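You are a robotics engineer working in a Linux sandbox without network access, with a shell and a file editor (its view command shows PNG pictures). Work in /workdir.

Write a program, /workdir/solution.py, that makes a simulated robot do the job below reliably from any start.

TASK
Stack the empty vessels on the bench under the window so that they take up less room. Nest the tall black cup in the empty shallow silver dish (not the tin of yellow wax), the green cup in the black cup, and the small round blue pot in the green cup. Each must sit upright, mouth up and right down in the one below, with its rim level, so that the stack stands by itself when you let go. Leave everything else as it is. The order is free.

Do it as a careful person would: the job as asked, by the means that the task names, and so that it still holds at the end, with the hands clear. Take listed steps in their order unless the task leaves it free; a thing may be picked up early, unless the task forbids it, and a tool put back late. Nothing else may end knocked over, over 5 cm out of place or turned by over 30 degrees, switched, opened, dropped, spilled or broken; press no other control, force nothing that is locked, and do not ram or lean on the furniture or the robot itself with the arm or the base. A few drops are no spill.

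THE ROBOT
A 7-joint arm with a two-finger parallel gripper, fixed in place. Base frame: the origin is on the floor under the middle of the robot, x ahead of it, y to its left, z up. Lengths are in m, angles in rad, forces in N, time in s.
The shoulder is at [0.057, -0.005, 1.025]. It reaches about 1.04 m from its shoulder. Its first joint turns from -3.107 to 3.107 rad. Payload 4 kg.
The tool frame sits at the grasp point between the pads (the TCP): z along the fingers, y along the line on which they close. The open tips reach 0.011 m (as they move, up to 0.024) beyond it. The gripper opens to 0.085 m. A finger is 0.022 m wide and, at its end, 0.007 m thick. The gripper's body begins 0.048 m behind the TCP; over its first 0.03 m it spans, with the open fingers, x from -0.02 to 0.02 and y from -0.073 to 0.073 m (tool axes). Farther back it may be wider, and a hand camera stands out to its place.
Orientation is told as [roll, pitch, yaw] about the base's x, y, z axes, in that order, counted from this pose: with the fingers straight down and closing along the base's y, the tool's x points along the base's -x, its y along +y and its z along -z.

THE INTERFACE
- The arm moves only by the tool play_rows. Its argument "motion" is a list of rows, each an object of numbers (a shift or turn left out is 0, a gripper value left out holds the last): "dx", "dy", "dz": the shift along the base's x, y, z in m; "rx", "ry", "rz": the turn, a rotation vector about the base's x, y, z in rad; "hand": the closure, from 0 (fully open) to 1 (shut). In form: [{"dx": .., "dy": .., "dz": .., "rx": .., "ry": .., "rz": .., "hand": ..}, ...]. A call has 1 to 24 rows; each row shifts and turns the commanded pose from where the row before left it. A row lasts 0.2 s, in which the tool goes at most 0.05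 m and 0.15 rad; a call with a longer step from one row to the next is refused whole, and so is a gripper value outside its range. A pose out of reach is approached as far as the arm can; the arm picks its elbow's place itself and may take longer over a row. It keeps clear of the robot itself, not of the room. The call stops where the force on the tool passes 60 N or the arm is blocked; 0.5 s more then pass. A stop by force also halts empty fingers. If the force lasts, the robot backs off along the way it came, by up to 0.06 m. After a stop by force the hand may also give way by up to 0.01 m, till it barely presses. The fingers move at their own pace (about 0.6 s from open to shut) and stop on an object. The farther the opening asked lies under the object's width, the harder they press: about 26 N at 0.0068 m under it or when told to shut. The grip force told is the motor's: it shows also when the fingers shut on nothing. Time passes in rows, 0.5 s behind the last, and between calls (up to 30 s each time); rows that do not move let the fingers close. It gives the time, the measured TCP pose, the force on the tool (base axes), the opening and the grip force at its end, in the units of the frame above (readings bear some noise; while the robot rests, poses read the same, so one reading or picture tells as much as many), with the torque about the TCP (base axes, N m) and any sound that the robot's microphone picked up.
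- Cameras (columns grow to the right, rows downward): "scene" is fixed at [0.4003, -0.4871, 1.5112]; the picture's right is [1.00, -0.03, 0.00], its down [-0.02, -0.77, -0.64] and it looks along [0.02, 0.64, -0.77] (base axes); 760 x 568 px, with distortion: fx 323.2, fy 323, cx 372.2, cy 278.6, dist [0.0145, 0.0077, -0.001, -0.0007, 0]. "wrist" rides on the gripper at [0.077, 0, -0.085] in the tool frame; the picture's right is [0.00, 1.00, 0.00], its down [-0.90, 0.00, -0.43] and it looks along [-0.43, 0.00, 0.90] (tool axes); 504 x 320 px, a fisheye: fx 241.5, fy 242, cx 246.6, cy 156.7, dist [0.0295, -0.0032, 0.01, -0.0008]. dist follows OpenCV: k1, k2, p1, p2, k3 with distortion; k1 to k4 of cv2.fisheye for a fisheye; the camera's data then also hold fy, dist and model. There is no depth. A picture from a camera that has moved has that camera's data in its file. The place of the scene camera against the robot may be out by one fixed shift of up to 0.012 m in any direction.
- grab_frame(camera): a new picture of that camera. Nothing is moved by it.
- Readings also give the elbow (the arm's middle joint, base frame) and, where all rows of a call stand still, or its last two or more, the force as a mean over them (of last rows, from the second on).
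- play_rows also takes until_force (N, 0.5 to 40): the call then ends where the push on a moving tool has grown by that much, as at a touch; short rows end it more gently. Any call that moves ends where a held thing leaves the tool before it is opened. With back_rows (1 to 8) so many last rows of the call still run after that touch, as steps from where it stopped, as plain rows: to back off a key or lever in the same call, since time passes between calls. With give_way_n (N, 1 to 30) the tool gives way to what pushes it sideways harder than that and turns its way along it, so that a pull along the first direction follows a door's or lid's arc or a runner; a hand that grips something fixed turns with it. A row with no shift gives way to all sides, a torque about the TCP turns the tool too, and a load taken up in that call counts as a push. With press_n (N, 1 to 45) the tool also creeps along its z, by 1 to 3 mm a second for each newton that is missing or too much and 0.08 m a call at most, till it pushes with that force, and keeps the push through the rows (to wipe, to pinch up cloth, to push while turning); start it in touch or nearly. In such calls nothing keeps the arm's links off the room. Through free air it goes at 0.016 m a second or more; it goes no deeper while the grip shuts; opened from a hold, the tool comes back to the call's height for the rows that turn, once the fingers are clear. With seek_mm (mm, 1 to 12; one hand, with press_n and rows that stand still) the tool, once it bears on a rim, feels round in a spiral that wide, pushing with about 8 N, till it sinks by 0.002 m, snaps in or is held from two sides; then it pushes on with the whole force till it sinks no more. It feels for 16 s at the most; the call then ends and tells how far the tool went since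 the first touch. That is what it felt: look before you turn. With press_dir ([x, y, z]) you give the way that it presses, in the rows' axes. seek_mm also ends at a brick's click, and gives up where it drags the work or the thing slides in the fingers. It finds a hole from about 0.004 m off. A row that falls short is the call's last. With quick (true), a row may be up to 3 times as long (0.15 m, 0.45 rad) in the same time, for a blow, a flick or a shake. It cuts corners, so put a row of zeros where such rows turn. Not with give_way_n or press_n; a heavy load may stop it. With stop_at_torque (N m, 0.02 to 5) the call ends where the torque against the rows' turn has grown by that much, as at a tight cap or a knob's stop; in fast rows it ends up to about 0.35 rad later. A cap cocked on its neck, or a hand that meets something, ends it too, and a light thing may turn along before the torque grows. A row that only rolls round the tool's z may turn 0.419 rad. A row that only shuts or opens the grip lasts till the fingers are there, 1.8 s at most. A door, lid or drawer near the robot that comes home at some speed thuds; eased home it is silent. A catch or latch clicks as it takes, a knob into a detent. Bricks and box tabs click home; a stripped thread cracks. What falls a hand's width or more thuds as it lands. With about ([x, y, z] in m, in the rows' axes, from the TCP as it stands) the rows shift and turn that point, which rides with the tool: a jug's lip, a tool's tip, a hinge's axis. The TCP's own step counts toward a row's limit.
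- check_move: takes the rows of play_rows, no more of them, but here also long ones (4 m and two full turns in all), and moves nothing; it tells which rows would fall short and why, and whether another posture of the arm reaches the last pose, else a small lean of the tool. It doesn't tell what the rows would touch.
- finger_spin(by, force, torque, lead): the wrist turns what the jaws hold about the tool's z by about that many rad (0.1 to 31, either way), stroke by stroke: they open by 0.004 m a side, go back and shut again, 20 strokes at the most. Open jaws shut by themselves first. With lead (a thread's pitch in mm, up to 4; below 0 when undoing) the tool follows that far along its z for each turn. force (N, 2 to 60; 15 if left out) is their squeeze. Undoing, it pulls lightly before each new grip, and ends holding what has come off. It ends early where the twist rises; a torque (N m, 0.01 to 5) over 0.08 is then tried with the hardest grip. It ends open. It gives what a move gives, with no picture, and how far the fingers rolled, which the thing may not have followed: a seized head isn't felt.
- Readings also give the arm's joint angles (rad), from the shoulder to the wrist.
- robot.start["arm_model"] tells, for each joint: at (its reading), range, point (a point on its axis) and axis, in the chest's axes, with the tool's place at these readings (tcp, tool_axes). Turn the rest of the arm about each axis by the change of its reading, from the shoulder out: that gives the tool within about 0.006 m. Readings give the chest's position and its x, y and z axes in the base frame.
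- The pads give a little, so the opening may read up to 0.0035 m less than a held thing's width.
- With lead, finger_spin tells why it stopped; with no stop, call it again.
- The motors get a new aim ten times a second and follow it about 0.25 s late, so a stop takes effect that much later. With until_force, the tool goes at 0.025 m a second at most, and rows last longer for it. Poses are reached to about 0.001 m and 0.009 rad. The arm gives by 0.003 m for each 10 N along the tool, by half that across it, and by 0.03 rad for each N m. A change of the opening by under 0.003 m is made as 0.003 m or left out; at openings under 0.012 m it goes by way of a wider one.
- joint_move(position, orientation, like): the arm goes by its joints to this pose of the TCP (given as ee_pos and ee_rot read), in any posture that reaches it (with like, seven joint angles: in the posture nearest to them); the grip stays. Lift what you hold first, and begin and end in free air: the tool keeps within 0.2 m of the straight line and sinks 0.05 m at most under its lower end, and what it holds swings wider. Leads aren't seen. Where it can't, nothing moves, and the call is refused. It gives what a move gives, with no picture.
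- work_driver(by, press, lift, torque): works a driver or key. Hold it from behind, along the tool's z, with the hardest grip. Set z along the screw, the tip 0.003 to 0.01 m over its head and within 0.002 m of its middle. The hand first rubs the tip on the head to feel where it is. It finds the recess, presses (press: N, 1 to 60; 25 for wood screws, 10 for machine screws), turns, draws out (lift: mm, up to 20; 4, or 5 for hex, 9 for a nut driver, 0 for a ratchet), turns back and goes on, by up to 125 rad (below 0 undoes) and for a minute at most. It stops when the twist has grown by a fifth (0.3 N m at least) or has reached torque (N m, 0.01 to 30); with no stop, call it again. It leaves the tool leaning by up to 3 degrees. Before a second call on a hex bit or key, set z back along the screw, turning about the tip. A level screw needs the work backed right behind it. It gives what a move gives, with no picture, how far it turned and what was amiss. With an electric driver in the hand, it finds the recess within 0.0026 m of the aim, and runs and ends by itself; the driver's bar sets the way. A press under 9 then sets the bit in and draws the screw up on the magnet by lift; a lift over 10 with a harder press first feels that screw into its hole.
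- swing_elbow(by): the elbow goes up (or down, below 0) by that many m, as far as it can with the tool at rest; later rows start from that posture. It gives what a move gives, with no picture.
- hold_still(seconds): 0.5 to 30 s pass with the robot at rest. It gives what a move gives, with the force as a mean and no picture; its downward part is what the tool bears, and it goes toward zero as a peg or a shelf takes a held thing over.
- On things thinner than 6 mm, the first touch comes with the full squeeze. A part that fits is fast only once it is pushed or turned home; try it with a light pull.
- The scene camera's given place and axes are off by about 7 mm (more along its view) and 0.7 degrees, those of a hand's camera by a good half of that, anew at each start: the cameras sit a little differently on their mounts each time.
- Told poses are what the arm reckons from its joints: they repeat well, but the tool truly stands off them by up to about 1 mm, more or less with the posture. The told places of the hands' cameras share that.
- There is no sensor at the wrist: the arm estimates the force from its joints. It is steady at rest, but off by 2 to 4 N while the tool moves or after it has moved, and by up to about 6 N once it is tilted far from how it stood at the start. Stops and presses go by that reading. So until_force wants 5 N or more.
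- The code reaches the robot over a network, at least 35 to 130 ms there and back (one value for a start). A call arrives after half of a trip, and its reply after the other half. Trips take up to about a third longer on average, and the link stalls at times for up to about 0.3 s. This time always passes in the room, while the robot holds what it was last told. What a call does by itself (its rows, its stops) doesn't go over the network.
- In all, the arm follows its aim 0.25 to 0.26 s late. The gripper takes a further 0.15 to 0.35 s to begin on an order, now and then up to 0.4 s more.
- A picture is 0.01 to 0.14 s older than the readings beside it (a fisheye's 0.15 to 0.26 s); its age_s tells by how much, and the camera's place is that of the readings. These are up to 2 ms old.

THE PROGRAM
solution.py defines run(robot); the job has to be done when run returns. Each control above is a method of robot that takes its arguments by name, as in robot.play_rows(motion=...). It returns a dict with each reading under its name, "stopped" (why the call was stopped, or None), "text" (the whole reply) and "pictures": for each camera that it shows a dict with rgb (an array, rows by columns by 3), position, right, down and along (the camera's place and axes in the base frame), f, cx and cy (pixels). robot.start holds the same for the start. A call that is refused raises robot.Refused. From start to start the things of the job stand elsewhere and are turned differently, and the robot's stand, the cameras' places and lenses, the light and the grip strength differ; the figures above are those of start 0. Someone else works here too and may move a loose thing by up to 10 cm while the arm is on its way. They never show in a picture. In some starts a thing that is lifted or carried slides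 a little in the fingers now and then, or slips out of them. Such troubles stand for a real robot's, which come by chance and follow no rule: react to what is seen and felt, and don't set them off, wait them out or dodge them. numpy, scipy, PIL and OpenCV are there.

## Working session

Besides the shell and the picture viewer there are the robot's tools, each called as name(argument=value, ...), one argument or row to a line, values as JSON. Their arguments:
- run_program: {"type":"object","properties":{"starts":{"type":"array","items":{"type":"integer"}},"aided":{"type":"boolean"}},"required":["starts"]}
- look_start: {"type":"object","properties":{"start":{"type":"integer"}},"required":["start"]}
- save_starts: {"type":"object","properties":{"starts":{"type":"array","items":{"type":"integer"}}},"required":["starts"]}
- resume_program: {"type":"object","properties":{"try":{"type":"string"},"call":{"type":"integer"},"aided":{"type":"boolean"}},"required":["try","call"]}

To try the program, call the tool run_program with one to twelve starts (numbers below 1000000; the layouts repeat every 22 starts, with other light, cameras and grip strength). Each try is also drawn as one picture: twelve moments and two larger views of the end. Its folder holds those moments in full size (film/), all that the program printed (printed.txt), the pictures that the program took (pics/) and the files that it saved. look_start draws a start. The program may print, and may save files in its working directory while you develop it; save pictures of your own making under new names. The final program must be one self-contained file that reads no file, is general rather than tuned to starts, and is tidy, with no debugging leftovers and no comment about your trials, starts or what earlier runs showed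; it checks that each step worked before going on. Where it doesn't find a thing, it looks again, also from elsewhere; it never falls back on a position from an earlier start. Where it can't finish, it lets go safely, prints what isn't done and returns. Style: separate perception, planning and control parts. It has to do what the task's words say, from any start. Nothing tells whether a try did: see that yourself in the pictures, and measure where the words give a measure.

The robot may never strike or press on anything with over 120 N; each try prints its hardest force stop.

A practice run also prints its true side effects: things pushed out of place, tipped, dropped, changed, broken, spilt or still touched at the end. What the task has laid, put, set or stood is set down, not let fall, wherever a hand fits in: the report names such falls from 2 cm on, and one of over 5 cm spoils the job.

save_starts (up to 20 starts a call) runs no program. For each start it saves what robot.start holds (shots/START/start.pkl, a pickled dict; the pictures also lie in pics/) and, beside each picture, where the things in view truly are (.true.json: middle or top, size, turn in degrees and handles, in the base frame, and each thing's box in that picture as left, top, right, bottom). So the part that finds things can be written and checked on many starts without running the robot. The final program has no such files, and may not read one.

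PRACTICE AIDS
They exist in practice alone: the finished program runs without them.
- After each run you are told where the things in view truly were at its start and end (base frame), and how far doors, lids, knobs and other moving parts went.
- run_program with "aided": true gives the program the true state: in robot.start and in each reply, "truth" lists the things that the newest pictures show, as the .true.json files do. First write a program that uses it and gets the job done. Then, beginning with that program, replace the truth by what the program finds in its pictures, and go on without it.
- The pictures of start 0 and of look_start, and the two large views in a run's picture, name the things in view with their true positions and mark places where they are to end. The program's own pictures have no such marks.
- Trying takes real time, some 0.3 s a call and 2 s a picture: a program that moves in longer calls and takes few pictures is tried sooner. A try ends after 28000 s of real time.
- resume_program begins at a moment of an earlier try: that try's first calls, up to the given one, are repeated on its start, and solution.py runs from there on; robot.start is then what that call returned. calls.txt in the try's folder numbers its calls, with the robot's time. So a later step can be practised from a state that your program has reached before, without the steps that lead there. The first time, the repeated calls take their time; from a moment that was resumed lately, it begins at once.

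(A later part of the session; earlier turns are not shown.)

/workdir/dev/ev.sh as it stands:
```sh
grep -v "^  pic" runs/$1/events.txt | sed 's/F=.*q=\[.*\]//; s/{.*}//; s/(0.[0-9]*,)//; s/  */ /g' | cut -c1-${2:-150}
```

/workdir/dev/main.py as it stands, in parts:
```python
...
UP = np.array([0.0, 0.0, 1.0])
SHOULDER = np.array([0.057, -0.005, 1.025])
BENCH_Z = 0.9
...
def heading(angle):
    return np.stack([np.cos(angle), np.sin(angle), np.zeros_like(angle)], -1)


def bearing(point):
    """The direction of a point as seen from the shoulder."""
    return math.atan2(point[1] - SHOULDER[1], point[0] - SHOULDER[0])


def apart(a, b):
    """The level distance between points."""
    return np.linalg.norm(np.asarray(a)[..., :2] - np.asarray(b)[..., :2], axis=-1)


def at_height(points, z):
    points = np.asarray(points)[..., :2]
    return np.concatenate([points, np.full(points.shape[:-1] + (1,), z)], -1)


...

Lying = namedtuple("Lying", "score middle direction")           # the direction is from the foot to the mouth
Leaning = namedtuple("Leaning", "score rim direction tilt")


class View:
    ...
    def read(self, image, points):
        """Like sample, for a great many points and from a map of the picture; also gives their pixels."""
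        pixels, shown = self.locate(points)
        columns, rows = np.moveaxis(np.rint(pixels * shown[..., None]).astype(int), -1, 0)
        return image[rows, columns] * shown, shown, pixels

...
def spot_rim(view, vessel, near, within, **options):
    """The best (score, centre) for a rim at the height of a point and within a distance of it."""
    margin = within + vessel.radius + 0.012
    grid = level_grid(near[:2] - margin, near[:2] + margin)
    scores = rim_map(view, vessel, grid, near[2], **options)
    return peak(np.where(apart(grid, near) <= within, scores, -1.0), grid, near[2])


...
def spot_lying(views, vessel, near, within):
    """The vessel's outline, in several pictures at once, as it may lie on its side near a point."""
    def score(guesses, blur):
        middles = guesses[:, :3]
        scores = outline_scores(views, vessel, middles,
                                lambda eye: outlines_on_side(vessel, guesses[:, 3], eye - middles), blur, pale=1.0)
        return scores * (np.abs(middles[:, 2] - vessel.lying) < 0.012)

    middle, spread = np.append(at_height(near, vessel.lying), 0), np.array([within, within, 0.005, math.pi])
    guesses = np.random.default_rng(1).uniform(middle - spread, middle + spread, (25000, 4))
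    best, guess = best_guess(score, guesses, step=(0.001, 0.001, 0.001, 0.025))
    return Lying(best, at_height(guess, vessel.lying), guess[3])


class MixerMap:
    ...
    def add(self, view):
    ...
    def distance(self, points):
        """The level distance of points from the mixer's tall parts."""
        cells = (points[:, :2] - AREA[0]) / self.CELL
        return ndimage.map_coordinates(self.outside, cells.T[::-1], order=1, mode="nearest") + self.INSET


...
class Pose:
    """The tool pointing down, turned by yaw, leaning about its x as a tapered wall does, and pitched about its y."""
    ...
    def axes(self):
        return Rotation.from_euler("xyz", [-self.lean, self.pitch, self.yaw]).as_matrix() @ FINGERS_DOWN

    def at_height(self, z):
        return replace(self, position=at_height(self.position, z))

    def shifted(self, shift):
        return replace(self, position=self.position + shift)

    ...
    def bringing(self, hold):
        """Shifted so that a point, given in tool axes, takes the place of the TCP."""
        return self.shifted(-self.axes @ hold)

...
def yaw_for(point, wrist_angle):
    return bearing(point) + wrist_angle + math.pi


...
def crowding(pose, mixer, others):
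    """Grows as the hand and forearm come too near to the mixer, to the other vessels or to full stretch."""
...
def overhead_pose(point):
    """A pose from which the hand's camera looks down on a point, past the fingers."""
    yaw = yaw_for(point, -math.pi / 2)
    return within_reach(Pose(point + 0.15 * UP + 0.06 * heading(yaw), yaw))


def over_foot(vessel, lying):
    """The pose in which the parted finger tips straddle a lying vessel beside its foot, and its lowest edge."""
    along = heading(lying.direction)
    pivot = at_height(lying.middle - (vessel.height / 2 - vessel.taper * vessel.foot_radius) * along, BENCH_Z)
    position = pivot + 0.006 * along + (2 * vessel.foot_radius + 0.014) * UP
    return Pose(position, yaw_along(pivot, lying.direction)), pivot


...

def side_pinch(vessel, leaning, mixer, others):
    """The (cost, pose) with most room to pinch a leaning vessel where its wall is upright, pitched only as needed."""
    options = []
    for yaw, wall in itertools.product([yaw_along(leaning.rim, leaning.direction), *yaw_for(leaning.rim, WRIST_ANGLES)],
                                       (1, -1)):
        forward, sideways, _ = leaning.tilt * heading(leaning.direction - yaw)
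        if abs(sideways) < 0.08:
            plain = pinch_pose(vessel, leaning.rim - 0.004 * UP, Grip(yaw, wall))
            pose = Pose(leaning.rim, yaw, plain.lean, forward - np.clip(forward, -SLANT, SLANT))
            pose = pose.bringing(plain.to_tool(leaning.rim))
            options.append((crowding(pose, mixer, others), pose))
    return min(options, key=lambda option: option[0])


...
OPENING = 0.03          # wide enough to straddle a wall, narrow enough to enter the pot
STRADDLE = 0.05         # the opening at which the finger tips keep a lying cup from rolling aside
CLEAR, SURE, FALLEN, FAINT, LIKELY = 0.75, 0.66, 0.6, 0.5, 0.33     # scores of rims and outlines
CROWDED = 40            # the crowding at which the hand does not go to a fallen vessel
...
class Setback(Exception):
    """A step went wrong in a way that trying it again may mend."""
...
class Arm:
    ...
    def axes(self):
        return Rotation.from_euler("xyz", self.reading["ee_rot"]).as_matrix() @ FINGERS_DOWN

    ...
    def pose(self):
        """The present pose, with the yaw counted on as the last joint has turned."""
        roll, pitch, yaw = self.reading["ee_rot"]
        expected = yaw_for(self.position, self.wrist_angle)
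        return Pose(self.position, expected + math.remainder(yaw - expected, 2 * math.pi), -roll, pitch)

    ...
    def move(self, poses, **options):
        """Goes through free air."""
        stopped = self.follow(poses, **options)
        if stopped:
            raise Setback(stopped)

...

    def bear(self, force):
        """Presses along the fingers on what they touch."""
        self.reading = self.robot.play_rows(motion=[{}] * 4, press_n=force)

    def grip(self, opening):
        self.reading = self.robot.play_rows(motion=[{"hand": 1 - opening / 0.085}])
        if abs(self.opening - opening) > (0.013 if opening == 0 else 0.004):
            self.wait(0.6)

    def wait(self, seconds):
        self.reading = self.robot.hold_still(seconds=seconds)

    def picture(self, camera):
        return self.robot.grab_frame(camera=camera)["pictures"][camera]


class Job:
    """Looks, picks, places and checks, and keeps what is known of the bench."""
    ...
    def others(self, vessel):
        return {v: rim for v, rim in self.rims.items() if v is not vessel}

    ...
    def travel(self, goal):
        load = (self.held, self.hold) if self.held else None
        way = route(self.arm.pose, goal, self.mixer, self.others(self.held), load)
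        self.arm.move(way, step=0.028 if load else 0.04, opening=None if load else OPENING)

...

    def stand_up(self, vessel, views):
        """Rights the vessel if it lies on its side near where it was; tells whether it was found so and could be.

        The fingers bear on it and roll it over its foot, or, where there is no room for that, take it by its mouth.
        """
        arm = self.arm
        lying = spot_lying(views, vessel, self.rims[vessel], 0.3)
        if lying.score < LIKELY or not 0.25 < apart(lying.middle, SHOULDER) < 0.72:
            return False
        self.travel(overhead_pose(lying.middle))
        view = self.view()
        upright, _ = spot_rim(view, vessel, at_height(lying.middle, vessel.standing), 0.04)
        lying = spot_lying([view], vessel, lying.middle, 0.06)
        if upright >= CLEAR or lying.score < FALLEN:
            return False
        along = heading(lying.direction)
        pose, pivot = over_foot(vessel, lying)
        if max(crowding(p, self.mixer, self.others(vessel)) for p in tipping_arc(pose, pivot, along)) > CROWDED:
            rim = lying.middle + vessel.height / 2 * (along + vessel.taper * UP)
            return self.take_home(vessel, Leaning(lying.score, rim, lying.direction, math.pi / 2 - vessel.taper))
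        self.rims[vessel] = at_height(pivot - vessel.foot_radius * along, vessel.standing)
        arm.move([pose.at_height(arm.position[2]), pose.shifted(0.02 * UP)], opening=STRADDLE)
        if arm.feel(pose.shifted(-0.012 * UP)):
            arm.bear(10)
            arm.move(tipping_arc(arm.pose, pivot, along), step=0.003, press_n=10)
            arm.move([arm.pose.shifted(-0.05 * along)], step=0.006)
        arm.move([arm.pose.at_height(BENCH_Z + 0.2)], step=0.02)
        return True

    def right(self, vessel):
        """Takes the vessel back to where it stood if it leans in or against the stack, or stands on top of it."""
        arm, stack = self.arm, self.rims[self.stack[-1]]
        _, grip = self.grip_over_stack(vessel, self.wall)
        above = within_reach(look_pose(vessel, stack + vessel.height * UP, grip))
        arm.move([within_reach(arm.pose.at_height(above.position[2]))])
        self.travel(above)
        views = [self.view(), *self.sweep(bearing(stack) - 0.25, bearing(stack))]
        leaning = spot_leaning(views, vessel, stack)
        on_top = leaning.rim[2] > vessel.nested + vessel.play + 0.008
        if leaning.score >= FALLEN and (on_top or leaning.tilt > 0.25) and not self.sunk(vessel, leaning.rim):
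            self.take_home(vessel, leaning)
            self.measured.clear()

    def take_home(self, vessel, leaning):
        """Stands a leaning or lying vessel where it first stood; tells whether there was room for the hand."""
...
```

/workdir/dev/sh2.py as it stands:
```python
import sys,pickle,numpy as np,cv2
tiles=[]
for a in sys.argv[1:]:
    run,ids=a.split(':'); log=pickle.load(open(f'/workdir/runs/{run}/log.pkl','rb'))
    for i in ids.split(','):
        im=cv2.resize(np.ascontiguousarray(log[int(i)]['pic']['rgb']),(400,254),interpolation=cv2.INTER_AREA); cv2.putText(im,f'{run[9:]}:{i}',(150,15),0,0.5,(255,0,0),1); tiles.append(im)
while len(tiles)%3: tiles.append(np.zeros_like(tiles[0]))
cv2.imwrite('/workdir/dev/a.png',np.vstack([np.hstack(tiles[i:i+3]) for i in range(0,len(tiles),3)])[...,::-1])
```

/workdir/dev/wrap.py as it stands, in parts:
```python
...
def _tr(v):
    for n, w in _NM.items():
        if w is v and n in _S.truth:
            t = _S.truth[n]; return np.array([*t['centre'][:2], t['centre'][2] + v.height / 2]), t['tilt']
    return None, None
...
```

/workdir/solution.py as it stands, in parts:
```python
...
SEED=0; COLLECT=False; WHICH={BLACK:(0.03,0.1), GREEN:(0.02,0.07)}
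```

```bash
cd /workdir && for r in 045_start105 045_start104 045_start103; do echo "== $r"; sh dev/ev.sh $r 130 | awk '/^stand_up/{n=0; f=1} f{print; n++; if(n>17) f=0}' | sed 's/truth silver/s/; s/green.*//' | head -42; done
```

```text
== 045_start105
stand_up ['black'] s[0.429 0.446 0.936]/0 black[0.357 0.331 1.005]/85 
 lying black 8 views 0.74 tilt 85 dir 238 err [3. 9. 0.]
 play_rows t=96.9 p=[0.3136, 0.3796, 1.1011] r=[-0.002, -0.001, 2.416] gap=0.0299 gf=0.1 
 spot_rim black [0.353 0.3006 1.01 ] 0.00 err=[ -4. -30.4 5. ] tilt=85
 lying black 1 views 0.91 tilt 85 dir 239 err [1. 7. 0.]
 play_rows t=101.9 p=[0.3833, 0.376, 1.0243] r=[0.002, 0.002, 1.024] gap=0.05 gf=0.1 
 play_rows t=103.6 p=[0.3828, 0.377, 1.0073] r=[0.0, 0.002, 1.024] gap=0.0503 gf=0.1 stopped in row 4: the force on the tool chang
 play_rows t=105.0 p=[0.3841, 0.3761, 1.0056] r=[-0.012, -0.004, 1.024] gap=0.0517 gf=3.4 
 play_rows t=110.4 p=[0.4166, 0.4342, 0.9569] r=[0.002, 0.0, 1.028] gap=0.05 gf=0.1 
 play_rows t=112.0 p=[0.4223, 0.4435, 0.9254] r=[0.002, 0.0, 1.028] gap=0.0503 gf=0.3 
 play_rows t=114.3 p=[0.4486, 0.4859, 0.9255] r=[0.0, 0.002, 1.028] gap=0.05 gf=0.1 
 play_rows t=117.0 p=[0.4488, 0.4852, 1.1009] r=[0.0, 0.0, 1.028] gap=0.05 gf=0.1 
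 -> 
 play_rows t=121.8 p=[0.4271, 0.373, 1.1191] r=[-0.082, 0.0, -2.761] gap=0.0299 gf=0.0 
 spot_rim black [0.4629 0.4517 1.01 ] 0.34 err=[ 86.9 136.7 5. ] tilt=85
 fit_rim black [0.4536 0.4604 0.9904] 0.00 () err=[ 77.6 145.4 -14.6] tilt=85
 spot_rim black [0.4566 0.4594 0.9904] 0.40 err=[ 80.6 144.4 -14.6] tilt=85
 play_rows t=123.1 p=[0.481, 0.4027, 1.1196] r=[-0.091, -0.005, -2.792] gap=0.0299 gf=0.0 
stand_up ['black'] s[0.435 0.464 0.936]/0 black[0.376 0.315 1.005]/85 
 lying black 8 views 0.79 tilt 85 dir 259 err [ 4. 11. 0.]
 play_rows t=157.3 p=[0.3384, 0.368, 1.1] r=[0.0, -0.011, 2.368] gap=0.0299 gf=0.0 
 spot_rim black [0.373 0.2872 1.01 ] -0.00 err=[ -3. -27.8 5. ] tilt=85
 lying black 1 views 0.93 tilt 85 dir 259 err [1. 8. 0.]
 play_rows t=160.8 p=[0.3844, 0.3675, 1.0254] r=[-0.003, 0.002, 1.377] gap=0.0503 gf=0.1 
 play_rows t=162.7 p=[0.3862, 0.3685, 1.0074] r=[-0.009, -0.002, 1.377] gap=0.0439 gf=7.5 stopped in row 5: the force on the tool 
 play_rows t=163.8 p=[0.3877, 0.3675, 1.0041] r=[-0.01, 0.002, 1.377] gap=0.05 gf=0.0 stopped in row 3: the held thing left the to
 play_rows t=169.3 p=[0.4017, 0.433, 0.9546] r=[-0.016, 0.004, 1.373] gap=0.0507 gf=0.3 
 play_rows t=170.9 p=[0.4051, 0.442, 0.9319] r=[-0.017, 0.002, 1.372] gap=0.0503 gf=0.1 
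 play_rows t=171.9 p=[0.4055, 0.4465, 0.9315] r=[-0.016, 0.007, 1.372] gap=0.0503 gf=0.0 stopped in row 3: the force on the tool p
recover [] s[0.444 0.478 0.936]/0 black[0.391 0.383 1.016]/9 
 play_rows t=173.1 p=[0.4055, 0.4467, 0.9319] r=[-0.016, 0.007, 1.372] gap=0.0303 gf=0.0 
 play_rows t=175.4 p=[0.4058, 0.4463, 1.0803] r=[-0.016, 0.007, 1.372] gap=0.0303 gf=0.0 
inspect ['black'] s[0.444 0.477 0.936]/0 black[0.39 0.39 1.01]/0 
 play_rows t=180.3 p=[0.4157, 0.3697, 1.1194] r=[-0.084, -0.002, -2.745] gap=0.0303 gf=0.0 
 spot_rim black [0.3831 0.3947 1.01 ] 0.83 err=[-6.9 4.7 0. ] tilt=0
 fit_rim black [0.3848 0.3951 1.0116] 0.00 () err=[-5.2 5.1 1.6] tilt=0
== 045_start104
stand_up ['black'] s[0.361 0.061 0.936]/0 black[0.354 0.216 1.005]/85 
 lying black 8 views 0.81 tilt 85 dir 91 err [3. 5. 0.]
 play_rows t=97.5 p=[0.3189, 0.2703, 1.1006] r=[0.0, 0.002, 2.213] gap=0.0299 gf=0.0 
 spot_rim black [0.3481 0.2196 1.01 ] 0.24 err=[-5.9 3.6 5. ] tilt=85
 lying black 1 views 0.86 tilt 85 dir 92 err [1. 5. 0.]
 play_rows t=101.3 p=[0.3576, 0.176, 1.0254] r=[-0.002, -0.002, 1.602] gap=0.0499 gf=0.1 
 play_rows t=103.0 p=[0.357, 0.1758, 1.0062] r=[-0.002, -0.002, 1.602] gap=0.0505 gf=0.4 stopped in row 5: the force on the tool c
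 play_rows t=104.3 p=[0.3574, 0.1759, 1.0056] r=[0.0, -0.003, 1.604] gap=0.0513 gf=2.4 
 play_rows t=110.2 p=[0.3603, 0.1098, 0.9561] r=[-0.005, 0.002, 1.597] gap=0.0519 gf=3.5 
 play_rows t=112.5 p=[0.3613, 0.0983, 0.9572] r=[-0.003, 0.004, 1.601] gap=0.0473 gf=4.2 
 play_rows t=114.9 p=[0.3634, 0.0489, 0.9568] r=[-0.009, 0.0, 1.602] gap=0.0484 gf=4.3 
 play_rows t=115.8 p=[0.3617, 0.0461, 0.9957] r=[-0.002, 0.002, 1.599] gap=0.0505 gf=0.0 stopped in row 3: the held thing left the
recover [] s[ 0.364 -0.005 0.936]/0 black[0.357 0.219 1.005]/85 
 play_rows t=117.0 p=[0.3617, 0.0461, 0.9956] r=[0.0, 0.002, 1.599] gap=0.0304 gf=0.0 
 play_rows t=118.7 p=[0.3613, 0.0462, 1.0807] r=[-0.002, 0.002, 1.599] gap=0.0304 gf=0.0 
inspect ['black'] s[ 0.364 -0.005 0.936]/0 black[0.357 0.219 1.005]/85 
 play_rows t=120.7 p=[0.3932, 0.0853, 1.1193] r=[0.084, 0.002, 0.749] gap=0.0304 gf=0.1 
 spot_rim black [0.2565 0.0575 1.01 ] 0.32 err=[-100.5 -161.5 5. ] tilt=85
stand_up ['black'] s[ 0.364 -0.005 0.936]/0 black[0.357 0.219 1.005]/85 
 lying black 8 views 0.78 tilt 85 dir 92 err [2. 6. 0.]
 play_rows t=155.2 p=[0.3228, 0.2726, 1.0996] r=[0.002, -0.007, 2.222] gap=0.0304 gf=0.0 
 spot_rim black [0.3519 0.2215 1.01 ] 0.25 err=[-5.1 2.5 5. ] tilt=85
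 lying black 1 views 0.87 tilt 85 dir 92 err [-0. 5. 0.]
 play_rows t=158.1 p=[0.3579, 0.1788, 1.0258] r=[0.002, 0.002, 1.602] gap=0.0505 gf=0.1 
 play_rows t=159.9 p=[0.3573, 0.1784, 1.0058] r=[0.003, 0.0, 1.604] gap=0.0508 gf=1.0 stopped in row 5: the force on the tool chan
 play_rows t=161.8 p=[0.3578, 0.1784, 1.0068] r=[-0.003, -0.003, 1.606] gap=0.0473 gf=7.9 
 play_rows t=167.2 p=[0.36, 0.1112, 0.9928] r=[0.005, 0.002, 1.604] gap=0.0508 gf=2.0 
 play_rows t=168.9 p=[0.3613, 0.0988, 0.9697] r=[0.0, 0.002, 1.6] gap=0.0505 gf=0.7 
 play_rows t=171.2 p=[0.363, 0.0481, 0.9702] r=[-0.002, 0.0, 1.598] gap=0.0505 gf=0.1 
 play_rows t=173.2 p=[0.363, 0.0478, 1.0992] r=[-0.002, 0.002, 1.6] gap=0.0505 gf=0.1 
 -> blue[ 0.328 -0.368 0.945] 
 play_rows t=175.2 p=[0.3959, 0.0896, 1.1201] r=[0.082, -0.003, 0.758] gap=0.0304 gf=0.1 
 spot_rim black [0.3628 0.1384 1.01 ] 0.91 err=[2.8 1.4 0. ] tilt=0
 fit_rim black [0.3643 0.1378 1.0092] 0.00 () err=[ 4.3 0.8 -0.8] tilt=0
 spot_rim black [0.3633 0.1388 1.0092] 0.91 err=[ 3.3 1.8 -0.8] tilt=0
pick ['black'] s[ 0.364 -0.005 0.936]/0 black[0.36 0.137 1.01 ]/0 
== 045_start103
stand_up ['black'] s[0.465 0. 0.936]/0 black[0.408 0.144 1.005]/85 
 lying black 8 views 0.72 tilt 85 dir 114 err [ 2. -3. 0.]
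 play_rows t=105.5 p=[0.3856, 0.1971, 1.1009] r=[-0.002, 0.0, 1.96] gap=0.0299 gf=0.1 
 spot_rim black [0.413 0.1399 1.01 ] 0.21 err=[ 5. -4.1 5. ] tilt=85
 lying black 1 views 0.79 tilt 85 dir 115 err [ 1. -3. 0.]
 play_rows t=109.0 p=[0.4295, 0.1, 1.0256] r=[0.0, 0.0, 2.009] gap=0.0499 gf=0.0 
 play_rows t=110.8 p=[0.4295, 0.1004, 1.005] r=[-0.004, 0.0, 2.018] gap=0.0499 gf=0.2 stopped in row 5: the force on the tool chan
 play_rows t=112.2 p=[0.4304, 0.1006, 1.0039] r=[-0.009, -0.002, 2.018] gap=0.0505 gf=2.4 
 play_rows t=117.6 p=[0.4577, 0.0383, 0.9849] r=[-0.004, 0.0, 2.013] gap=0.0499 gf=0.6 
 play_rows t=119.2 p=[0.4617, 0.0291, 0.9688] r=[0.0, -0.002, 2.016] gap=0.0499 gf=0.1 
 play_rows t=121.6 p=[0.4833, -0.0155, 0.9687] r=[0.0, -0.002, 2.016] gap=0.0499 gf=0.0 
 play_rows t=123.7 p=[0.483, -0.0146, 1.101] r=[0.0, -0.002, 2.018] gap=0.0499 gf=0.2 
 -> blue[ 0.474 -0.478 0.945] 
 play_rows t=127.0 p=[0.4755, 0.0061, 1.1194] r=[0.084, -0.002, 0.485] gap=0.0299 gf=0.1 
 spot_rim black [0.4174 0.1262 1.01 ] 0.28 err=[-13.6 29.2 -15. ] tilt=34
 play_rows t=129.9 p=[0.442, 0.1131, 1.1605] r=[0.0, 0.004, 1.719] gap=0.0299 gf=0.1 
 spot_rim black [0.3694 0.0202 1.01 ] 0.44 err=[-61.6 -76.8 -15. ] tilt=34
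 fit_rim black [0.3605 0.0227 0.9916] 0.00 () err=[-70.5 -74.3 -33.4] tilt=34
stand_up ['black'] s[0.465 0. 0.936]/0 black[0.431 0.097 1.025]/34 
 lying black 8 views 0.40 tilt 34 dir 244 err [ 7. 3. -20.]
 play_rows t=163.5 p=[0.4229, 0.1588, 1.0998] r=[0.007, -0.01, 1.841] gap=0.0299 gf=0.1 
 spot_rim black [0.4266 0.1095 1.01 ] 0.43 err=[ -4.4 12.5 -15. ] tilt=34
 lying black 1 views 0.50 tilt 34 dir 262 err [ 7. 12. -20.]
 -> blue[ 0.474 -0.478 0.945] 
 play_rows t=168.7 p=[0.1879, -0.2282, 1.1208] r=[0.079, 0.004, -0.508] gap=0.0299 gf=0.1 
 spot_rim black [ 0.217 -0.219 1.01 ] 0.38 err=[-214. -316. -15.] tilt=34
 fit_rim black [ 0.2204 -0.2185 1.0012] 0.00 () err=[-210.6 -315.5 -23.8] tilt=34
 spot_rim black [ 0.2194 -0.2195 1.0012] 0.40 err=[-211.6 -316.5 -23.8] tilt=34
 play_rows t=169.8 p=[0.1882, -0.2628, 1.1198] r=[0.087, 0.002, -0.577] gap=0.0299 gf=0.0 
 spot_rim black [ 0.22 -0.24 1.01] 0.38 err=[-211. -337. -15.] tilt=34
 fit_rim black [ 0.2245 -0.2443 0.9932] 0.00 () err=[-206.5 -341.3 -31.8] tilt=34
 spot_rim black [ 0.2235 -0.2453 0.9932] 0.42 err=[-207.5 -342.3 -31.8] tilt=34
 play_rows t=170.7 p=[0.1897, -0.2819, 1.1195] r=[0.087, 0.0, -0.629] gap=0.0299 gf=0.1 
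 spot_rim black [ 0.223 -0.251 1.01 ] 0.35 err=[-208. -348. -15.] tilt=34
 fit_rim black [ 0.2234 -0.2511 1.0088] 0.00 () err=[-207.6 -348.1 -16.2] tilt=34
 spot_rim black [ 0.2224 -0.2521 1.0088] 0.35 err=[-208.6 -349.1 -16.2] tilt=34
stand_up ['black'] s[0.465 0. 0.936]/0 black[0.431 0.097 1.025]/34 
 lying black 8 views 0.41 tilt 34 dir 248 err [ 8. 2. -20.]
 play_rows t=206.2 p=[0.4236, 0.1569, 1.1005] r=[0.002, -0.005, 1.834] gap=0.0299 gf=0.0 
 spot_rim black [0.4244 0.1121 1.01 ] 0.44 err=[ -6.6 15.1 -15. ] tilt=34
 lying black 1 views 0.50 tilt 34 dir 261 err [ 5. 8. -20.]
 -> blue[ 0.474 -0.478 0.945] 
```

```bash
cd /workdir && for r in 045_start105 045_start104 045_start103; do grep "^  pic" runs/$r/events.txt | grep -v "'sweep', 'survey'" | sed "s/[][',]//g; s/  pic //" | tr '\n' ';'; echo; done; grep -n "force on the tool" runs/045_start105/events.txt | cut -c1-250
```

```text
0 survey do;5 glance inspect;6 glance inspect;7 glance pick;8 check_hold pick;9 _drop line_up;10 right advance;11 sweep right;12 sweep right;13 glance inspect;14 glance inspect;15 survey inspect;25 stand_up survey;26 glance inspect;27 glance inspect;28 glance inspect;29 survey inspect;40 stand_up survey;41 glance inspect;42 glance inspect;43 glance pick;44 check_hold pick;45 check_hold line_up;46 glance inspect;47 glance inspect;48 glance inspect;49 glance pick;50 check_hold pick;51 check_hold line_up;52 glance inspect;53 glance inspect;54 glance pick;55 check_hold pick;56 _drop line_up;57 right advance;58 sweep right;59 sweep right;60 glance inspect;61 glance inspect;62 glance pick;63 check_hold pick;64 check_hold line_up;65 glance inspect;66 glance inspect;67 glance pick;68 check_hold pick;69 check_hold line_up;70 glance inspect;
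0 survey do;8 glance inspect;9 glance inspect;10 glance pick;11 check_hold pick;12 _drop line_up;13 right advance;14 sweep right;15 sweep right;16 glance inspect;17 glance inspect;18 survey inspect;29 stand_up survey;30 glance inspect;31 glance inspect;32 survey inspect;43 stand_up survey;44 glance inspect;45 glance pick;46 check_hold pick;47 check_hold line_up;48 glance inspect;49 glance inspect;50 glance inspect;51 glance pick;52 check_hold pick;53 check_hold line_up;54 glance inspect;55 glance inspect;56 glance inspect;57 glance pick;58 check_hold pick;59 check_hold line_up;60 glance inspect;61 glance inspect;62 glance pick;63 check_hold pick;64 _drop line_up;65 right advance;66 sweep right;67 sweep right;68 glance inspect;69 glance inspect;70 glance pick;71 check_hold pick;72 check_hold line_up;73 glance inspect;74 glance inspect;75 glance pick;76 check_hold pick;77 glance inspect;78 glance inspect;79 glance pick;80 check_hold pick;81 check_hold line_up;82 glance inspect;
0 survey do;6 glance inspect;7 glance inspect;8 glance pick;9 check_hold pick;10 glance inspect;11 glance pick;12 check_hold pick;13 _drop line_up;14 right advance;15 sweep right;16 sweep right;17 glance inspect;18 glance inspect;19 glance inspect;20 survey inspect;30 stand_up survey;31 glance inspect;32 glance inspect;33 survey inspect;43 stand_up survey;44 glance inspect;45 glance inspect;46 glance inspect;47 glance inspect;48 survey inspect;58 stand_up survey;59 glance inspect;60 glance inspect;61 glance inspect;62 glance inspect;
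94:  play_rows t=103.6 p=[0.3828, 0.377, 1.0073] r=[0.0, 0.002, 1.024] gap=0.0503 gf=0.1 F=[0.1, 0.1, -0.5] q=[0.784, 0.483, -0.124, 1.354, 0.059, 1.311, -3.026] stopped in row 4: the force on the tool changed by as much as was aske
143:  play_rows t=162.7 p=[0.3862, 0.3685, 1.0074] r=[-0.009, -0.002, 1.377] gap=0.0439 gf=7.5 F=[1.1, -0.2, 4.4] q=[0.553, 0.511, -0.485, 1.368, 0.244, 1.316, -2.81] stopped in row 5: the force on the tool changed by as much as was aske
147:  play_rows t=171.9 p=[0.4055, 0.4465, 0.9315] r=[-0.016, 0.007, 1.372] gap=0.0503 gf=0.0 F=[-0.5, 0.4, -2.7] q=[0.716, 0.733, -0.401, 1.215, 0.297, 1.25, -2.887] stopped in row 3: the force on the tool passed its limit at 60 N (the 
184:  play_rows t=192.6 p=[0.4057, 0.3458, 1.0113] r=[-0.093, 0.002, -2.752] gap=0.0054 gf=22.0 F=[0.8, -0.7, -0.2] q=[0.176, 0.611, -0.97, 1.398, 0.435, 1.326, -0.747] stopped in row 4: the force on the tool changed by as much as was aske
226:  play_rows t=217.5 p=[0.4691, 0.4299, 1.0167] r=[-0.089, 0.003, -2.736] gap=0.0048 gf=21.7 F=[0.3, -1.0, 0.5] q=[0.468, 0.798, -0.763, 0.934, 0.449, 1.515, -0.648] stopped in row 9: the force on the tool changed by as much as was aske
282:  play_rows t=270.7 p=[0.4245, 0.1606, 0.9972] r=[-0.103, -0.519, 1.97] gap=0.0061 gf=22.6 F=[0.7, -2.7, 0.0] q=[-0.091, 0.307, -0.14, 1.806, -0.524, 1.169, -0.998] stopped in row 4: the force on the tool changed by as much as was aske
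320:  play_rows t=294.7 p=[0.4684, 0.4318, 1.0391] r=[-0.105, -0.002, -2.832] gap=0.0048 gf=21.5 F=[0.8, -2.0, -0.5] q=[0.618, 0.71, -0.351, 0.892, 0.138, 1.517, -0.578] stopped in row 14: the force on the tool changed by as much as was ask
362:  play_rows t=324.5 p=[0.4627, 0.4575, 0.9987] r=[-0.007, 0.0, -2.74] gap=0.0065 gf=23.2 F=[-0.6, -0.9, 0.9] q=[0.721, 0.799, -0.325, 0.84, 0.225, 1.525, -0.56] stopped in row 15: the force on the tool changed by as much as was ask
```

```bash
cd /workdir && for i in 6 7 8; do echo "--- exp$i"; cat dev/exp$i.py; done | cut -c1-170; diff dev/main_v4.py dev/main.py | grep -n "crowding" | head
```

```text
--- exp6

_settle = Job.settle
_n = []
def _maybe(self, vessel, pose, rim):
    _n.append(1)
    if len(_n) > 1: return _settle(self, vessel, pose, rim)
    self.arm.picture('wrist')
    rel = (_S.truth['plaster cup']['yaw'] - _S.truth['mixing cup']['yaw']) % (360 / 14)
    self.arm.move([pose, pose.turned(math.radians(180 / 14 - rel), rim)], step=0.003)
Job.settle = _maybe
--- exp7

_line_up = Job.line_up
_done = set()
def _slip(self, target):
    pose = _line_up(self, target)
    if self.held not in _done:
        _done.add(self.held)
        self.arm.move([pose.at_height(self.arm.position[2])])
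        self.arm.grip(0.014); self.arm.wait(0.6); self.arm.grip(0.0)
        raise Setback(f"test drop {self.held.label}")
    return pose
Job.line_up = _slip
--- exp8

_travel = Job.travel
_done = set()
_rng = []
def _drop(self, goal):
    v = self.held
    if not _rng: _rng.append(np.random.default_rng(int(abs(sum(_S.start['joint angles'])) * 1e4) + SEED))
    if v and v not in _done and v in WHICH:
        _done.add(v)
        d = _rng[0].uniform(*WHICH[v])
        way = route(self.arm.pose, goal, self.mixer, self.others(v), (v, self.hold))
        tgt = self.rims[self.stack[-1]]
        k = next(i for i, p in enumerate(way) if apart(p.position + p.axes @ self.hold, tgt) < d)
        self.arm.move(way[:k + 1], step=0.028)
        d = apart(self.held_rim, tgt)
        self.arm.grip(0.014); self.arm.wait(1.2); self.arm.grip(0.0); self.arm.picture('wrist')
        print(f"DROP {v.colour} d={d:.3f} ->", ' '.join(f"{w.colour}{np.round(_tr(w)[0] - at_height(tgt, 0.9 + w.height / 2), 3)}/{_tr(w)[1]}" for w in VESSELS[:VESSELS.i
        raise Setback("test")
    return _travel(self, goal)
Job.travel = _drop
191:>             options.append((crowding(pose, mixer, others), pose))
200:>     return poses[min(poses, key=lambda angle: crowding(poses[angle], mixer, others) + abs(angle + math.pi / 2))]
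208:> CROWDED = 40            # the crowding at which the hand does not go to a fallen vessel
315:<         if max(crowding(p, self.mixer, self.others(vessel)) for p in tipping_arc(pose, pivot, along)) > 40:
318:>         if max(crowding(p, self.mixer, self.others(vessel)) for p in tipping_arc(pose, pivot, along)) > CROWDED:
```

```bash
cd /workdir && cp dev/main.py dev/main_v5b.py && python3 - <<'E'
s=open('dev/main.py').read()
def rep(a,b):
    global s
    assert s.count(a)==1,(a,s.count(a)); s=s.replace(a,b)
def cut(a,b,new=''):
    global s
    i=s.index(a); j=s.index(b,i); s=s[:i]+new+s[j:]
cut('def over_foot(','def side_pinch(')
cut('STRADDLE = ','CLEAR, SURE')
cut('    def bear(','    def grip(')
cut('    def stand_up(','    def right(','''    def stand_up(self, vessel, views):
        """Rights the vessel if it lies on its side near where it was; tells whether it was found so and could be."""
        lying = spot_lying(views, vessel, self.rims[vessel], 0.3)
        if lying.score < LIKELY or not 0.25 < apart(lying.rim, SHOULDER) < 0.72:
            return False
        self.travel(overhead_pose(lying.middle))
        view = self.view()
        upright, _ = spot_rim(view, vessel, at_height(lying.middle, vessel.standing), 0.04)
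        lying = spot_lying([view], vessel, lying.middle, 0.06)
        return upright < CLEAR and lying.score >= FALLEN and self.take_home(vessel, lying)

''')
rep('''Lying = namedtuple("Lying", "score middle direction")           # the direction is from the foot to the mouth
Leaning = namedtuple("Leaning", "score rim direction tilt")
''','''Leaning = namedtuple("Leaning", "score rim direction tilt middle", defaults=[None])
''')
rep('''    return Lying(best, at_height(guess, vessel.lying), guess[3])
''','''    middle = at_height(guess, vessel.lying)
    rim = middle + vessel.height / 2 * (heading(guess[3]) + vessel.taper * UP)
    return Leaning(best, rim, guess[3], math.pi / 2 - vessel.taper, middle)
''')
open('dev/main.py','w').write(s)
E
cat > dev/exp10.py <<'E'

# lay cups on their side
_place = Job.place
_done = set()
def _lay(self, target):
    v, arm = self.held, self.arm
    if v in _done or v not in WHICH: return _place(self, target)
    _done.add(v)
    rng = np.random.default_rng(int(abs(sum(_S.start['joint angles'])) * 1e4) + SEED + len(_done))
    rim = self.held_rim; opts = []
    for _ in range(40):
        yaw = yaw_for(rim, rng.uniform(-2.8, -0.5)); s = rng.choice([-1, 1]); t = 0.9
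        d = s * heading(yaw)
        r = at_height(rim, BENCH_Z + 0.006 + v.foot_radius * math.sin(t) + v.height * math.cos(t)) + 0.03 * d
        p = Pose(r, yaw, arm.pose.lean, s * t).bringing(self.hold)
        end = rim + 0.08 * d
        if crowding(p, self.mixer, self.others(v)) < 3 and all(apart(end, o) > 0.12 for o in self.others(v).values()) and self.mixer.distance(end[None])[0] > 0.09 and apart(end, SHOULDER) > 0.33: opts.append((p, d))
    if not opts: return _place(self, target)
    p, d = opts[0]
    arm.move([p.shifted(0.04 * UP), p], step=0.02)
    arm.grip(0.04); arm.move([p.shifted(-0.08 * p.axes[:, 2] + 0.03 * UP)], step=0.03)
    arm.move([replace(arm.pose.at_height(1.12), pitch=0.0)]); arm.wait(1.0); arm.picture('wrist')
    self.held = None; self.rims[v] = at_height(rim, v.standing)
    print(f"LAID {v.colour} dir {math.degrees(math.atan2(d[1], d[0])) % 360:.0f}", np.round(_tr(v)[0], 3), _tr(v)[1])
    raise Setback('test')
Job.place = _lay
_th = Job.take_home
def _th2(self, v, leaning):
    cost, p = side_pinch(v, leaning, self.mixer, self.others(v))
    print(f"  take_home cost {cost:.1f} pitch {p.pitch:.2f} wrist {p.yaw - bearing(p.position) - math.pi:.2f}")
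    r = _th(self, v, leaning)
    self.arm.picture('wrist'); print('  ->', r, np.round(_tr(v)[0] - self.homes[v], 3), _tr(v)[1]); return r
Job.take_home = _th2
E
(cat dev/main.py dev/wrap.py dev/exp10.py; echo "SEED=0; WHICH=(BLACK,GREEN)") > solution.py
```

```text
(no output)
```

run_program(
  starts=[113,114,115,116],
  aided=true,
)

```text
start 113: the program ran to its end; ended at 192 s after 148 calls; force stops 0; side effects: none; picture: runs/046_start113/film.png
truly, at the start (base frame, m): mixing cup middle [0.421, 0.371, 0.955], turned 134.0 degrees; hard oil dish middle [0.384, 0.112, 0.918], turned 8.0 degrees; plaster cup middle [0.432, -0.053, 0.945], turned -73.0 degrees; back box middle [0.379, -0.276, 0.923], turned -153.0 degrees; oil brush middle [0.64, -0.14, 0.908], turned -86.0 degrees
truly, at the end (base frame, m): mixing cup middle [0.385, 0.11, 0.959], turned 154.0 degrees; hard oil dish middle [0.384, 0.112, 0.918], turned 8.0 degrees; plaster cup middle [0.385, 0.11, 0.969], turned 26.0 degrees; back box middle [0.382, 0.11, 0.951], turned -117.0 degrees; mixer paddle middle [0.63, 0.3, 1.172], turned to 0.0 degrees (shut 0.0, open 360.0); oil brush middle [0.64, -0.14, 0.908], turned -86.0 degrees; filler mixer speed dial middle [0.72, 0.222, 0.98], turned to 0.0 degrees (shut 0.0, open 150.0)
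truly, parts that move: mixer paddle turns from 0 (shut) to 360 (open) degrees: 0 at the start, 0 to 0 on the way, 0 at the end; filler mixer head slides from 0 (shut) to 170 (open) mm: 0 at the start, 0 to 0 on the way, 0 at the end; filler mixer speed dial turns from 0 (shut) to 150 (open) degrees: 0 at the start, 0 to 0 on the way, 0 at the end; paint shaker stop button slides from 0 (shut) to 3 (open) mm: -0 at the start, -0 to -0 on the way, -0 at the end; paint shaker timer dial turns from 0 (shut) to 120 (open) degrees: 0 at the start, 0 to 0 on the way, 0 at the end; paint shaker start button slides from 0 (shut) to 3 (open) mm: -0 at the start, -0 to -0 on the way, -0 at the end; glass cleaner spray trigger turns from 0 (shut) to 20 (open) degrees: -0 at the start, -0 to -0 on the way, -0 at the end
LAID black dir 138 [0.36  0.396 1.004] 86
Trying again: test.
    lying black 8 views 0.85 tilt 86 dir 159 err [-5.  6.  1.]
    lying black 1 views 0.82 tilt 86 dir 159 err [-4.  5.  1.]
  take_home cost 0.0 pitch 0.79 wrist -1.39
  -> True [ 0.    -0.001  0.   ] 0
LAID green dir 320 [ 0.425 -0.001  0.99 ] 0
Trying again: test.
Done: the black cup in the silver dish.
Done: the green cup in the black cup.
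Done: the blue pot in the green cup.
t 191.8 pics 47

start 114: the program ran to its end; ended at 272 s after 190 calls; force stops 0; side effects: none; picture: runs/046_start114/film.png
truly, at the start (base frame, m): mixing cup middle [0.061, 0.641, 0.955], turned 131.0 degrees; hard oil dish middle [0.354, 0.329, 0.918], turned 165.0 degrees; plaster cup middle [0.503, 0.243, 0.945], turned -47.0 degrees; back box middle [0.576, 0.071, 0.923], turned 60.0 degrees
truly, at the end (base frame, m): mixing cup middle [0.354, 0.329, 0.959], turned 40.0 degrees; hard oil dish middle [0.355, 0.33, 0.918], turned 166.0 degrees; plaster cup middle [0.354, 0.329, 0.969], turned 41.0 degrees; back box middle [0.353, 0.328, 0.951], turned 92.0 degrees; mixer paddle middle [0.339, 0.622, 1.172], turned to 0.0 degrees (shut 0.0, open 360.0); oil brush middle [0.658, 0.318, 0.908], turned -41.0 degrees
truly, parts that move: mixer paddle turns from 0 (shut) to 360 (open) degrees: 0 at the start, 0 to 0 on the way, 0 at the end; filler mixer head slides from 0 (shut) to 170 (open) mm: 0 at the start, 0 to 0 on the way, 0 at the end; filler mixer speed dial turns from 0 (shut) to 150 (open) degrees: 0 at the start, 0 to 0 on the way, 0 at the end; paint shaker timer dial turns from 0 (shut) to 120 (open) degrees: 0 at the start, 0 to 0 on the way, 0 at the end; paint shaker stop button slides from 0 (shut) to 3 (open) mm: -0 at the start, -0 to -0 on the way, -0 at the end; paint shaker start button slides from 0 (shut) to 3 (open) mm: -0 at the start, -0 to -0 on the way, -0 at the end; paint shaker door turns from 0 (shut) to 110 (open) degrees: 0 at the start, 0 to 0 on the way, 0 at the end; glass cleaner spray trigger turns from 0 (shut) to 20 (open) degrees: -0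 at the start, -0 to -0 on the way, -0 at the end
Trying again: the arm fell short.
LAID black dir 328 [0.068 0.588 1.005] 85
Trying again: test.
    lying black 8 views 0.71 tilt 85 dir 294 err [-0.  7.  0.]
    lying black 1 views 0.89 tilt 85 dir 295 err [-2.  2.  0.]
  take_home cost 0.0 pitch -0.79 wrist -2.74
  -> True [ 0.006 -0.002  0.   ] 0
LAID green dir 229 [0.505 0.214 0.992] 84
Trying again: test.
    lying green 8 views 0.83 tilt 84 dir 256 err [3. 5. 1.]
    lying green 1 views 0.92 tilt 84 dir 254 err [-0.  3.  1.]
  take_home cost 0.0 pitch -0.77 wrist -2.31
  -> True [-0.001 -0.003  0.   ] 0
Done: the black cup in the silver dish.
Done: the green cup in the black cup.
Done: the blue pot in the green cup.
t 272.3 pics 60

start 115: the program ran to its end; ended at 189 s after 133 calls; force stops 0; side effects: beaker tipped; beaker on the floor; picture: runs/046_start115/film.png
truly, at the start (base frame, m): mixing cup middle [0.406, 0.197, 0.955], turned -31.0 degrees; hard oil dish middle [0.611, 0.111, 0.918], turned -6.0 degrees; plaster cup middle [0.475, -0.105, 0.945], turned 24.0 degrees; back box middle [0.438, -0.387, 0.923], turned -19.0 degrees; oil brush middle [0.64, -0.14, 0.908], turned -86.0 degrees; mixer paddle middle [0.63, 0.3, 1.172], turned to 0.0 degrees (shut 0.0, open 360.0)
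truly, at the end (base frame, m): hard oil dish middle [0.611, 0.111, 0.918], turned -6.0 degrees; plaster cup middle [0.475, -0.105, 0.945], turned 24.0 degrees; back box middle [0.438, -0.387, 0.923], turned -19.0 degrees
truly, parts that move: mixer paddle turns from 0 (shut) to 360 (open) degrees: 0 at the start, 0 to 0 on the way, 0 at the end; filler mixer head slides from 0 (shut) to 170 (open) mm: 0 at the start, 0 to 0 on the way, 0 at the end; filler mixer speed dial turns from 0 (shut) to 150 (open) degrees: 0 at the start, 0 to 0 on the way, 0 at the end; glass cleaner spray trigger turns from 0 (shut) to 20 (open) degrees: -0 at the start, -0 to -0 on the way, -0 at the end
LAID black dir 150 [0.606 0.281 0.11 ] 180
Trying again: test.
    lying black 8 views 0.47 tilt 180 dir 347 err [  -5. -166.  895.]
    lying black 1 views 0.53 tilt 180 dir 92 err [   8. -177.  895.]
    lying black 8 views 0.31 tilt 180 dir 94 err [-313. -293.  895.]
    lying black 8 views 0.31 tilt 180 dir 329 err [-768.   85.  895.]
Stopping: can't make out the black cup.
Not done: the black cup in the silver dish.
Not done: the green cup in the black cup.
Not done: the blue pot in the green cup.
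t 188.9 pics 56

start 116: the program ran to its end; ended at 899 s after 622 calls; force stops 0; side effects: beaker tipped; picture: runs/046_start116/film.png
truly, at the start (base frame, m): mixing cup middle [0.295, 0.394, 0.955], turned -36.0 degrees; hard oil dish middle [0.439, 0.467, 0.918], turned 98.0 degrees; plaster cup middle [0.407, 0.277, 0.945], turned -135.0 degrees; back box middle [0.63, 0.097, 0.923], turned 129.0 degrees
truly, at the end (base frame, m): mixing cup middle [0.28, 0.368, 0.95], turned 130.0 degrees; hard oil dish middle [0.439, 0.467, 0.918], turned 98.0 degrees; plaster cup middle [0.407, 0.277, 0.945], turned -135.0 degrees; back box middle [0.63, 0.097, 0.923], turned 129.0 degrees; oil brush middle [0.587, 0.318, 0.908], turned -41.0 degrees; filler mixer speed dial middle [0.387, 0.631, 0.98], turned to 0.0 degrees (shut 0.0, open 150.0)
truly, parts that move: mixer paddle turns from 0 (shut) to 360 (open) degrees: 0 at the start, 0 to 0 on the way, 0 at the end; filler mixer speed dial turns from 0 (shut) to 150 (open) degrees: 0 at the start, 0 to 0 on the way, 0 at the end; glass cleaner spray trigger turns from 0 (shut) to 20 (open) degrees: -0 at the start, -0 to -0 on the way, -0 at the end
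g black 8 views 0.77 tilt 85 dir 221 err [1. 3. 0.]
    lying black 1 views 0.83 tilt 85 dir 221 err [-1.  1.  0.]
  take_home cost 0.0 pitch 0.79 wrist -0.23
Trying again: the arm fell short.
    lying black 8 views 0.73 tilt 85 dir 222 err [-0.  4.  0.]
    lying black 1 views 0.82 tilt 85 dir 221 err [-1.  1.  0.]
  take_home cost 0.0 pitch 0.79 wrist -0.23
Trying again: the arm fell short.
    lying black 8 views 0.69 tilt 85 dir 220 err [-1.  5.  0.]
    lying black 1 views 0.83 tilt 85 dir 221 err [-1.  1.  0.]
  take_home cost 0.0 pitch 0.79 wrist -0.22
Trying again: the arm fell short.
    lying black 8 views 0.74 tilt 85 dir 222 err [-0.  2.  0.]
    lying black 1 views 0.84 tilt 85 dir 221 err [-2.  1.  0.]
  take_home cost 0.0 pitch 0.79 wrist -0.22
Trying again: the arm fell short.
    lying black 8 views 0.76 tilt 85 dir 220 err [-0.  2.  0.]
    lying black 1 views 0.85 tilt 85 dir 222 err [-1.  2.  0.]
  take_home cost 0.0 pitch 0.79 wrist -0.22
Trying again: the arm fell short.
    lying black 8 views 0.77 tilt 85 dir 220 err [-1.  2.  0.]
    lying black 1 views 0.75 tilt 85 dir 220 err [-1.  0.  0.]
  take_home cost 0.0 pitch 0.79 wrist -0.24
Trying again: the arm fell short.
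    lying black 8 views 0.73 tilt 85 dir 221 err [-1.  5.  0.]
    lying black 1 views 0.82 tilt 85 dir 221 err [-1.  1.  0.]
  take_home cost 0.0 pitch 0.79 wrist -0.22
Trying again: the arm fell short.
    lying black 8 views 0.73 tilt 85 dir 220 err [-1.  3.  0.]
    lying black 1 views 0.83 tilt 85 dir 221 err [-1.  1.  0.]
  take_home cost 0.0 pitch 0.79 wrist -0.22
Trying again: the arm fell short.
    lying black 8 views 0.73 tilt 85 dir 221 err [-1.  4.  0.]
    lying black 1 views 0.84 tilt 85 dir 222 err [-2.  1.  0.]
  take_home cost 0.0 pitch 0.79 wrist -0.22
Trying again: the arm fell short.
    lying black 8 views 0.75 tilt 85 dir 221 err [0. 2. 0.]
    lying black 1 views 0.82 tilt 85 dir 221 err [-2.  1.  0.]
  take_home cost 0.0 pitch 0.79 wrist -0.23
Trying again: the arm fell short.
    lying black 8 views 0.76 tilt 85 dir 221 err [-0.  3.  0.]
Trying again: the arm fell short.
    lying black 8 views 0.74 tilt 85 dir 222 err [-0.  4.  0.]
    lying black 1 views 0.84 tilt 85 dir 222 err [-1.  1.  0.]
  take_home cost 0.0 pitch 0.79 wrist -0.22
Trying again: the arm fell short.
Stopping: too many setbacks.
Not done: the black cup in the silver dish.
Not done: the green cup in the black cup.
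Not done: the blue pot in the green cup.
t 899.1 pics 243
```

```bash
cd /workdir && sh dev/ev.sh 045_start104 190 | awk '/^take_home/{n=0; f=1} f{print; n++; if(n>24) f=0}'; python3 - <<'E'
import pickle
log=pickle.load(open('/workdir/runs/045_start104/log.pkl','rb'))
last={}
for i,e in enumerate(log):
    for n,t in e['truth'].items():
        if n not in ('mixing cup','plaster cup','back box','hard oil dish'):
            if n in last and last[n]!=t['centre']: print(i,e['tag'],n,last[n],t['centre'])
            last[n]=t['centre']
E
python3 dev/sh2.py 045_start104:64,65,66,68,69,70
```

```text
take_home ['green'] truth silver[ 0.363 -0.003 0.936]/0 black[ 0.362 -0.003 1.014]/0 green[ 0.378 -0.108 1.004]/29 blue[ 0.322 -0.368 0.946]/0
 play_rows t=261.0 p=[0.3306, -0.1407, 1.0632] r=[-0.099, 0.002, 1.824] gap=0.0299 gf=0.1 
 play_rows t=263.7 p=[0.3366, -0.1392, 1.0082] r=[-0.098, 0.0, 1.824] gap=0.0299 gf=0.0 
 play_rows t=265.0 p=[0.3366, -0.1392, 1.008] r=[-0.096, 0.0, 1.815] gap=0.0061 gf=23.8 
 play_rows t=266.4 p=[0.3361, -0.1395, 1.0399] r=[-0.1, -0.005, 1.824] gap=0.0061 gf=24.0 
set_down [] truth silver[ 0.363 -0.003 0.936]/0 black[ 3.600e-01 -1.000e-03 1.015e+00]/1 green[ 0.379 -0.107 1.037]/28 blue[ 0.322 -0.368 0.946]/0
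 play_rows t=269.9 p=[0.3362, -0.1654, 1.0141] r=[-0.105, 0.487, 1.007] gap=0.0061 gf=23.5 
 play_rows t=271.5 p=[0.3362, -0.1655, 0.9974] r=[-0.105, 0.485, 1.007] gap=0.0061 gf=24.0 stopped in row 4: the force on the tool changed by as much as was aske
let_go ['green'] truth silver[ 0.363 -0.003 0.936]/0 black[ 0.36 -0.002 1.014]/0 green[ 0.376 -0.197 0.991]/1 blue[ 0.322 -0.368 0.946]/0
 play_rows t=272.6 p=[0.3363, -0.1655, 0.9974] r=[-0.105, 0.485, 1.007] gap=0.0148 gf=0.0 
 play_rows t=274.3 p=[0.3359, -0.1649, 1.0806] r=[-0.098, 0.485, 1.011] gap=0.0148 gf=0.0 
inspect ['black'] truth silver[ 0.363 -0.003 0.936]/0 black[ 0.36 -0.002 1.014]/0 green[ 0.376 -0.198 0.99 ]/0 blue[ 0.322 -0.368 0.946]/0
 play_rows t=276.4 p=[0.383, -0.0555, 1.1224] r=[0.082, 0.006, 0.335] gap=0.0299 gf=0.0 
 spot_rim black [ 0.3648 -0.0013 1.0124] 0.90 err=[ 4.8 0.7 -1.6] tilt=0
 fit_rim black [ 0.3633 -0.0017 1.0132] 0.00 () err=[ 3.3 0.3 -0.8] tilt=0
 spot_rim black [ 0.3643 -0.0027 1.0132] 0.89 err=[ 4.3 -0.7 -0.8] tilt=0
 spot_rim silver [ 0.3611 -0.0039 0.936 ] 0.83 err=[-1.9 -0.9 0. ] tilt=0
inspect ['green'] truth silver[ 0.363 -0.003 0.936]/0 black[ 0.36 -0.002 1.014]/0 green[ 0.376 -0.198 0.99 ]/0 blue[ 0.322 -0.368 0.946]/0
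 play_rows t=278.3 p=[0.3683, -0.2437, 1.0997] r=[0.106, -0.003, -0.187] gap=0.0299 gf=0.1 
 spot_rim green [ 0.3812 -0.2013 0.99 ] 0.90 err=[ 5.2 -3.3 0. ] tilt=0
 fit_rim green [ 0.3799 -0.2011 0.988 ] 0.00 () err=[ 3.9 -3.1 -2. ] tilt=0
 spot_rim green [ 0.3819 -0.2011 0.988 ] 0.91 err=[ 5.9 -3.1 -2. ] tilt=0
pick ['green'] truth silver[ 0.363 -0.003 0.936]/0 black[ 0.36 -0.002 1.014]/0 green[ 0.376 -0.198 0.99 ]/0 blue[ 0.322 -0.368 0.946]/0
 play_rows t=279.3 p=[0.3687, -0.2541, 1.0477] r=[0.1, -0.002, -0.21] gap=0.0299 gf=0.1 
 spot_rim green [ 0.3779 -0.1991 0.99 ] 0.88 err=[ 1.9 -1.1 0. ] tilt=0
```

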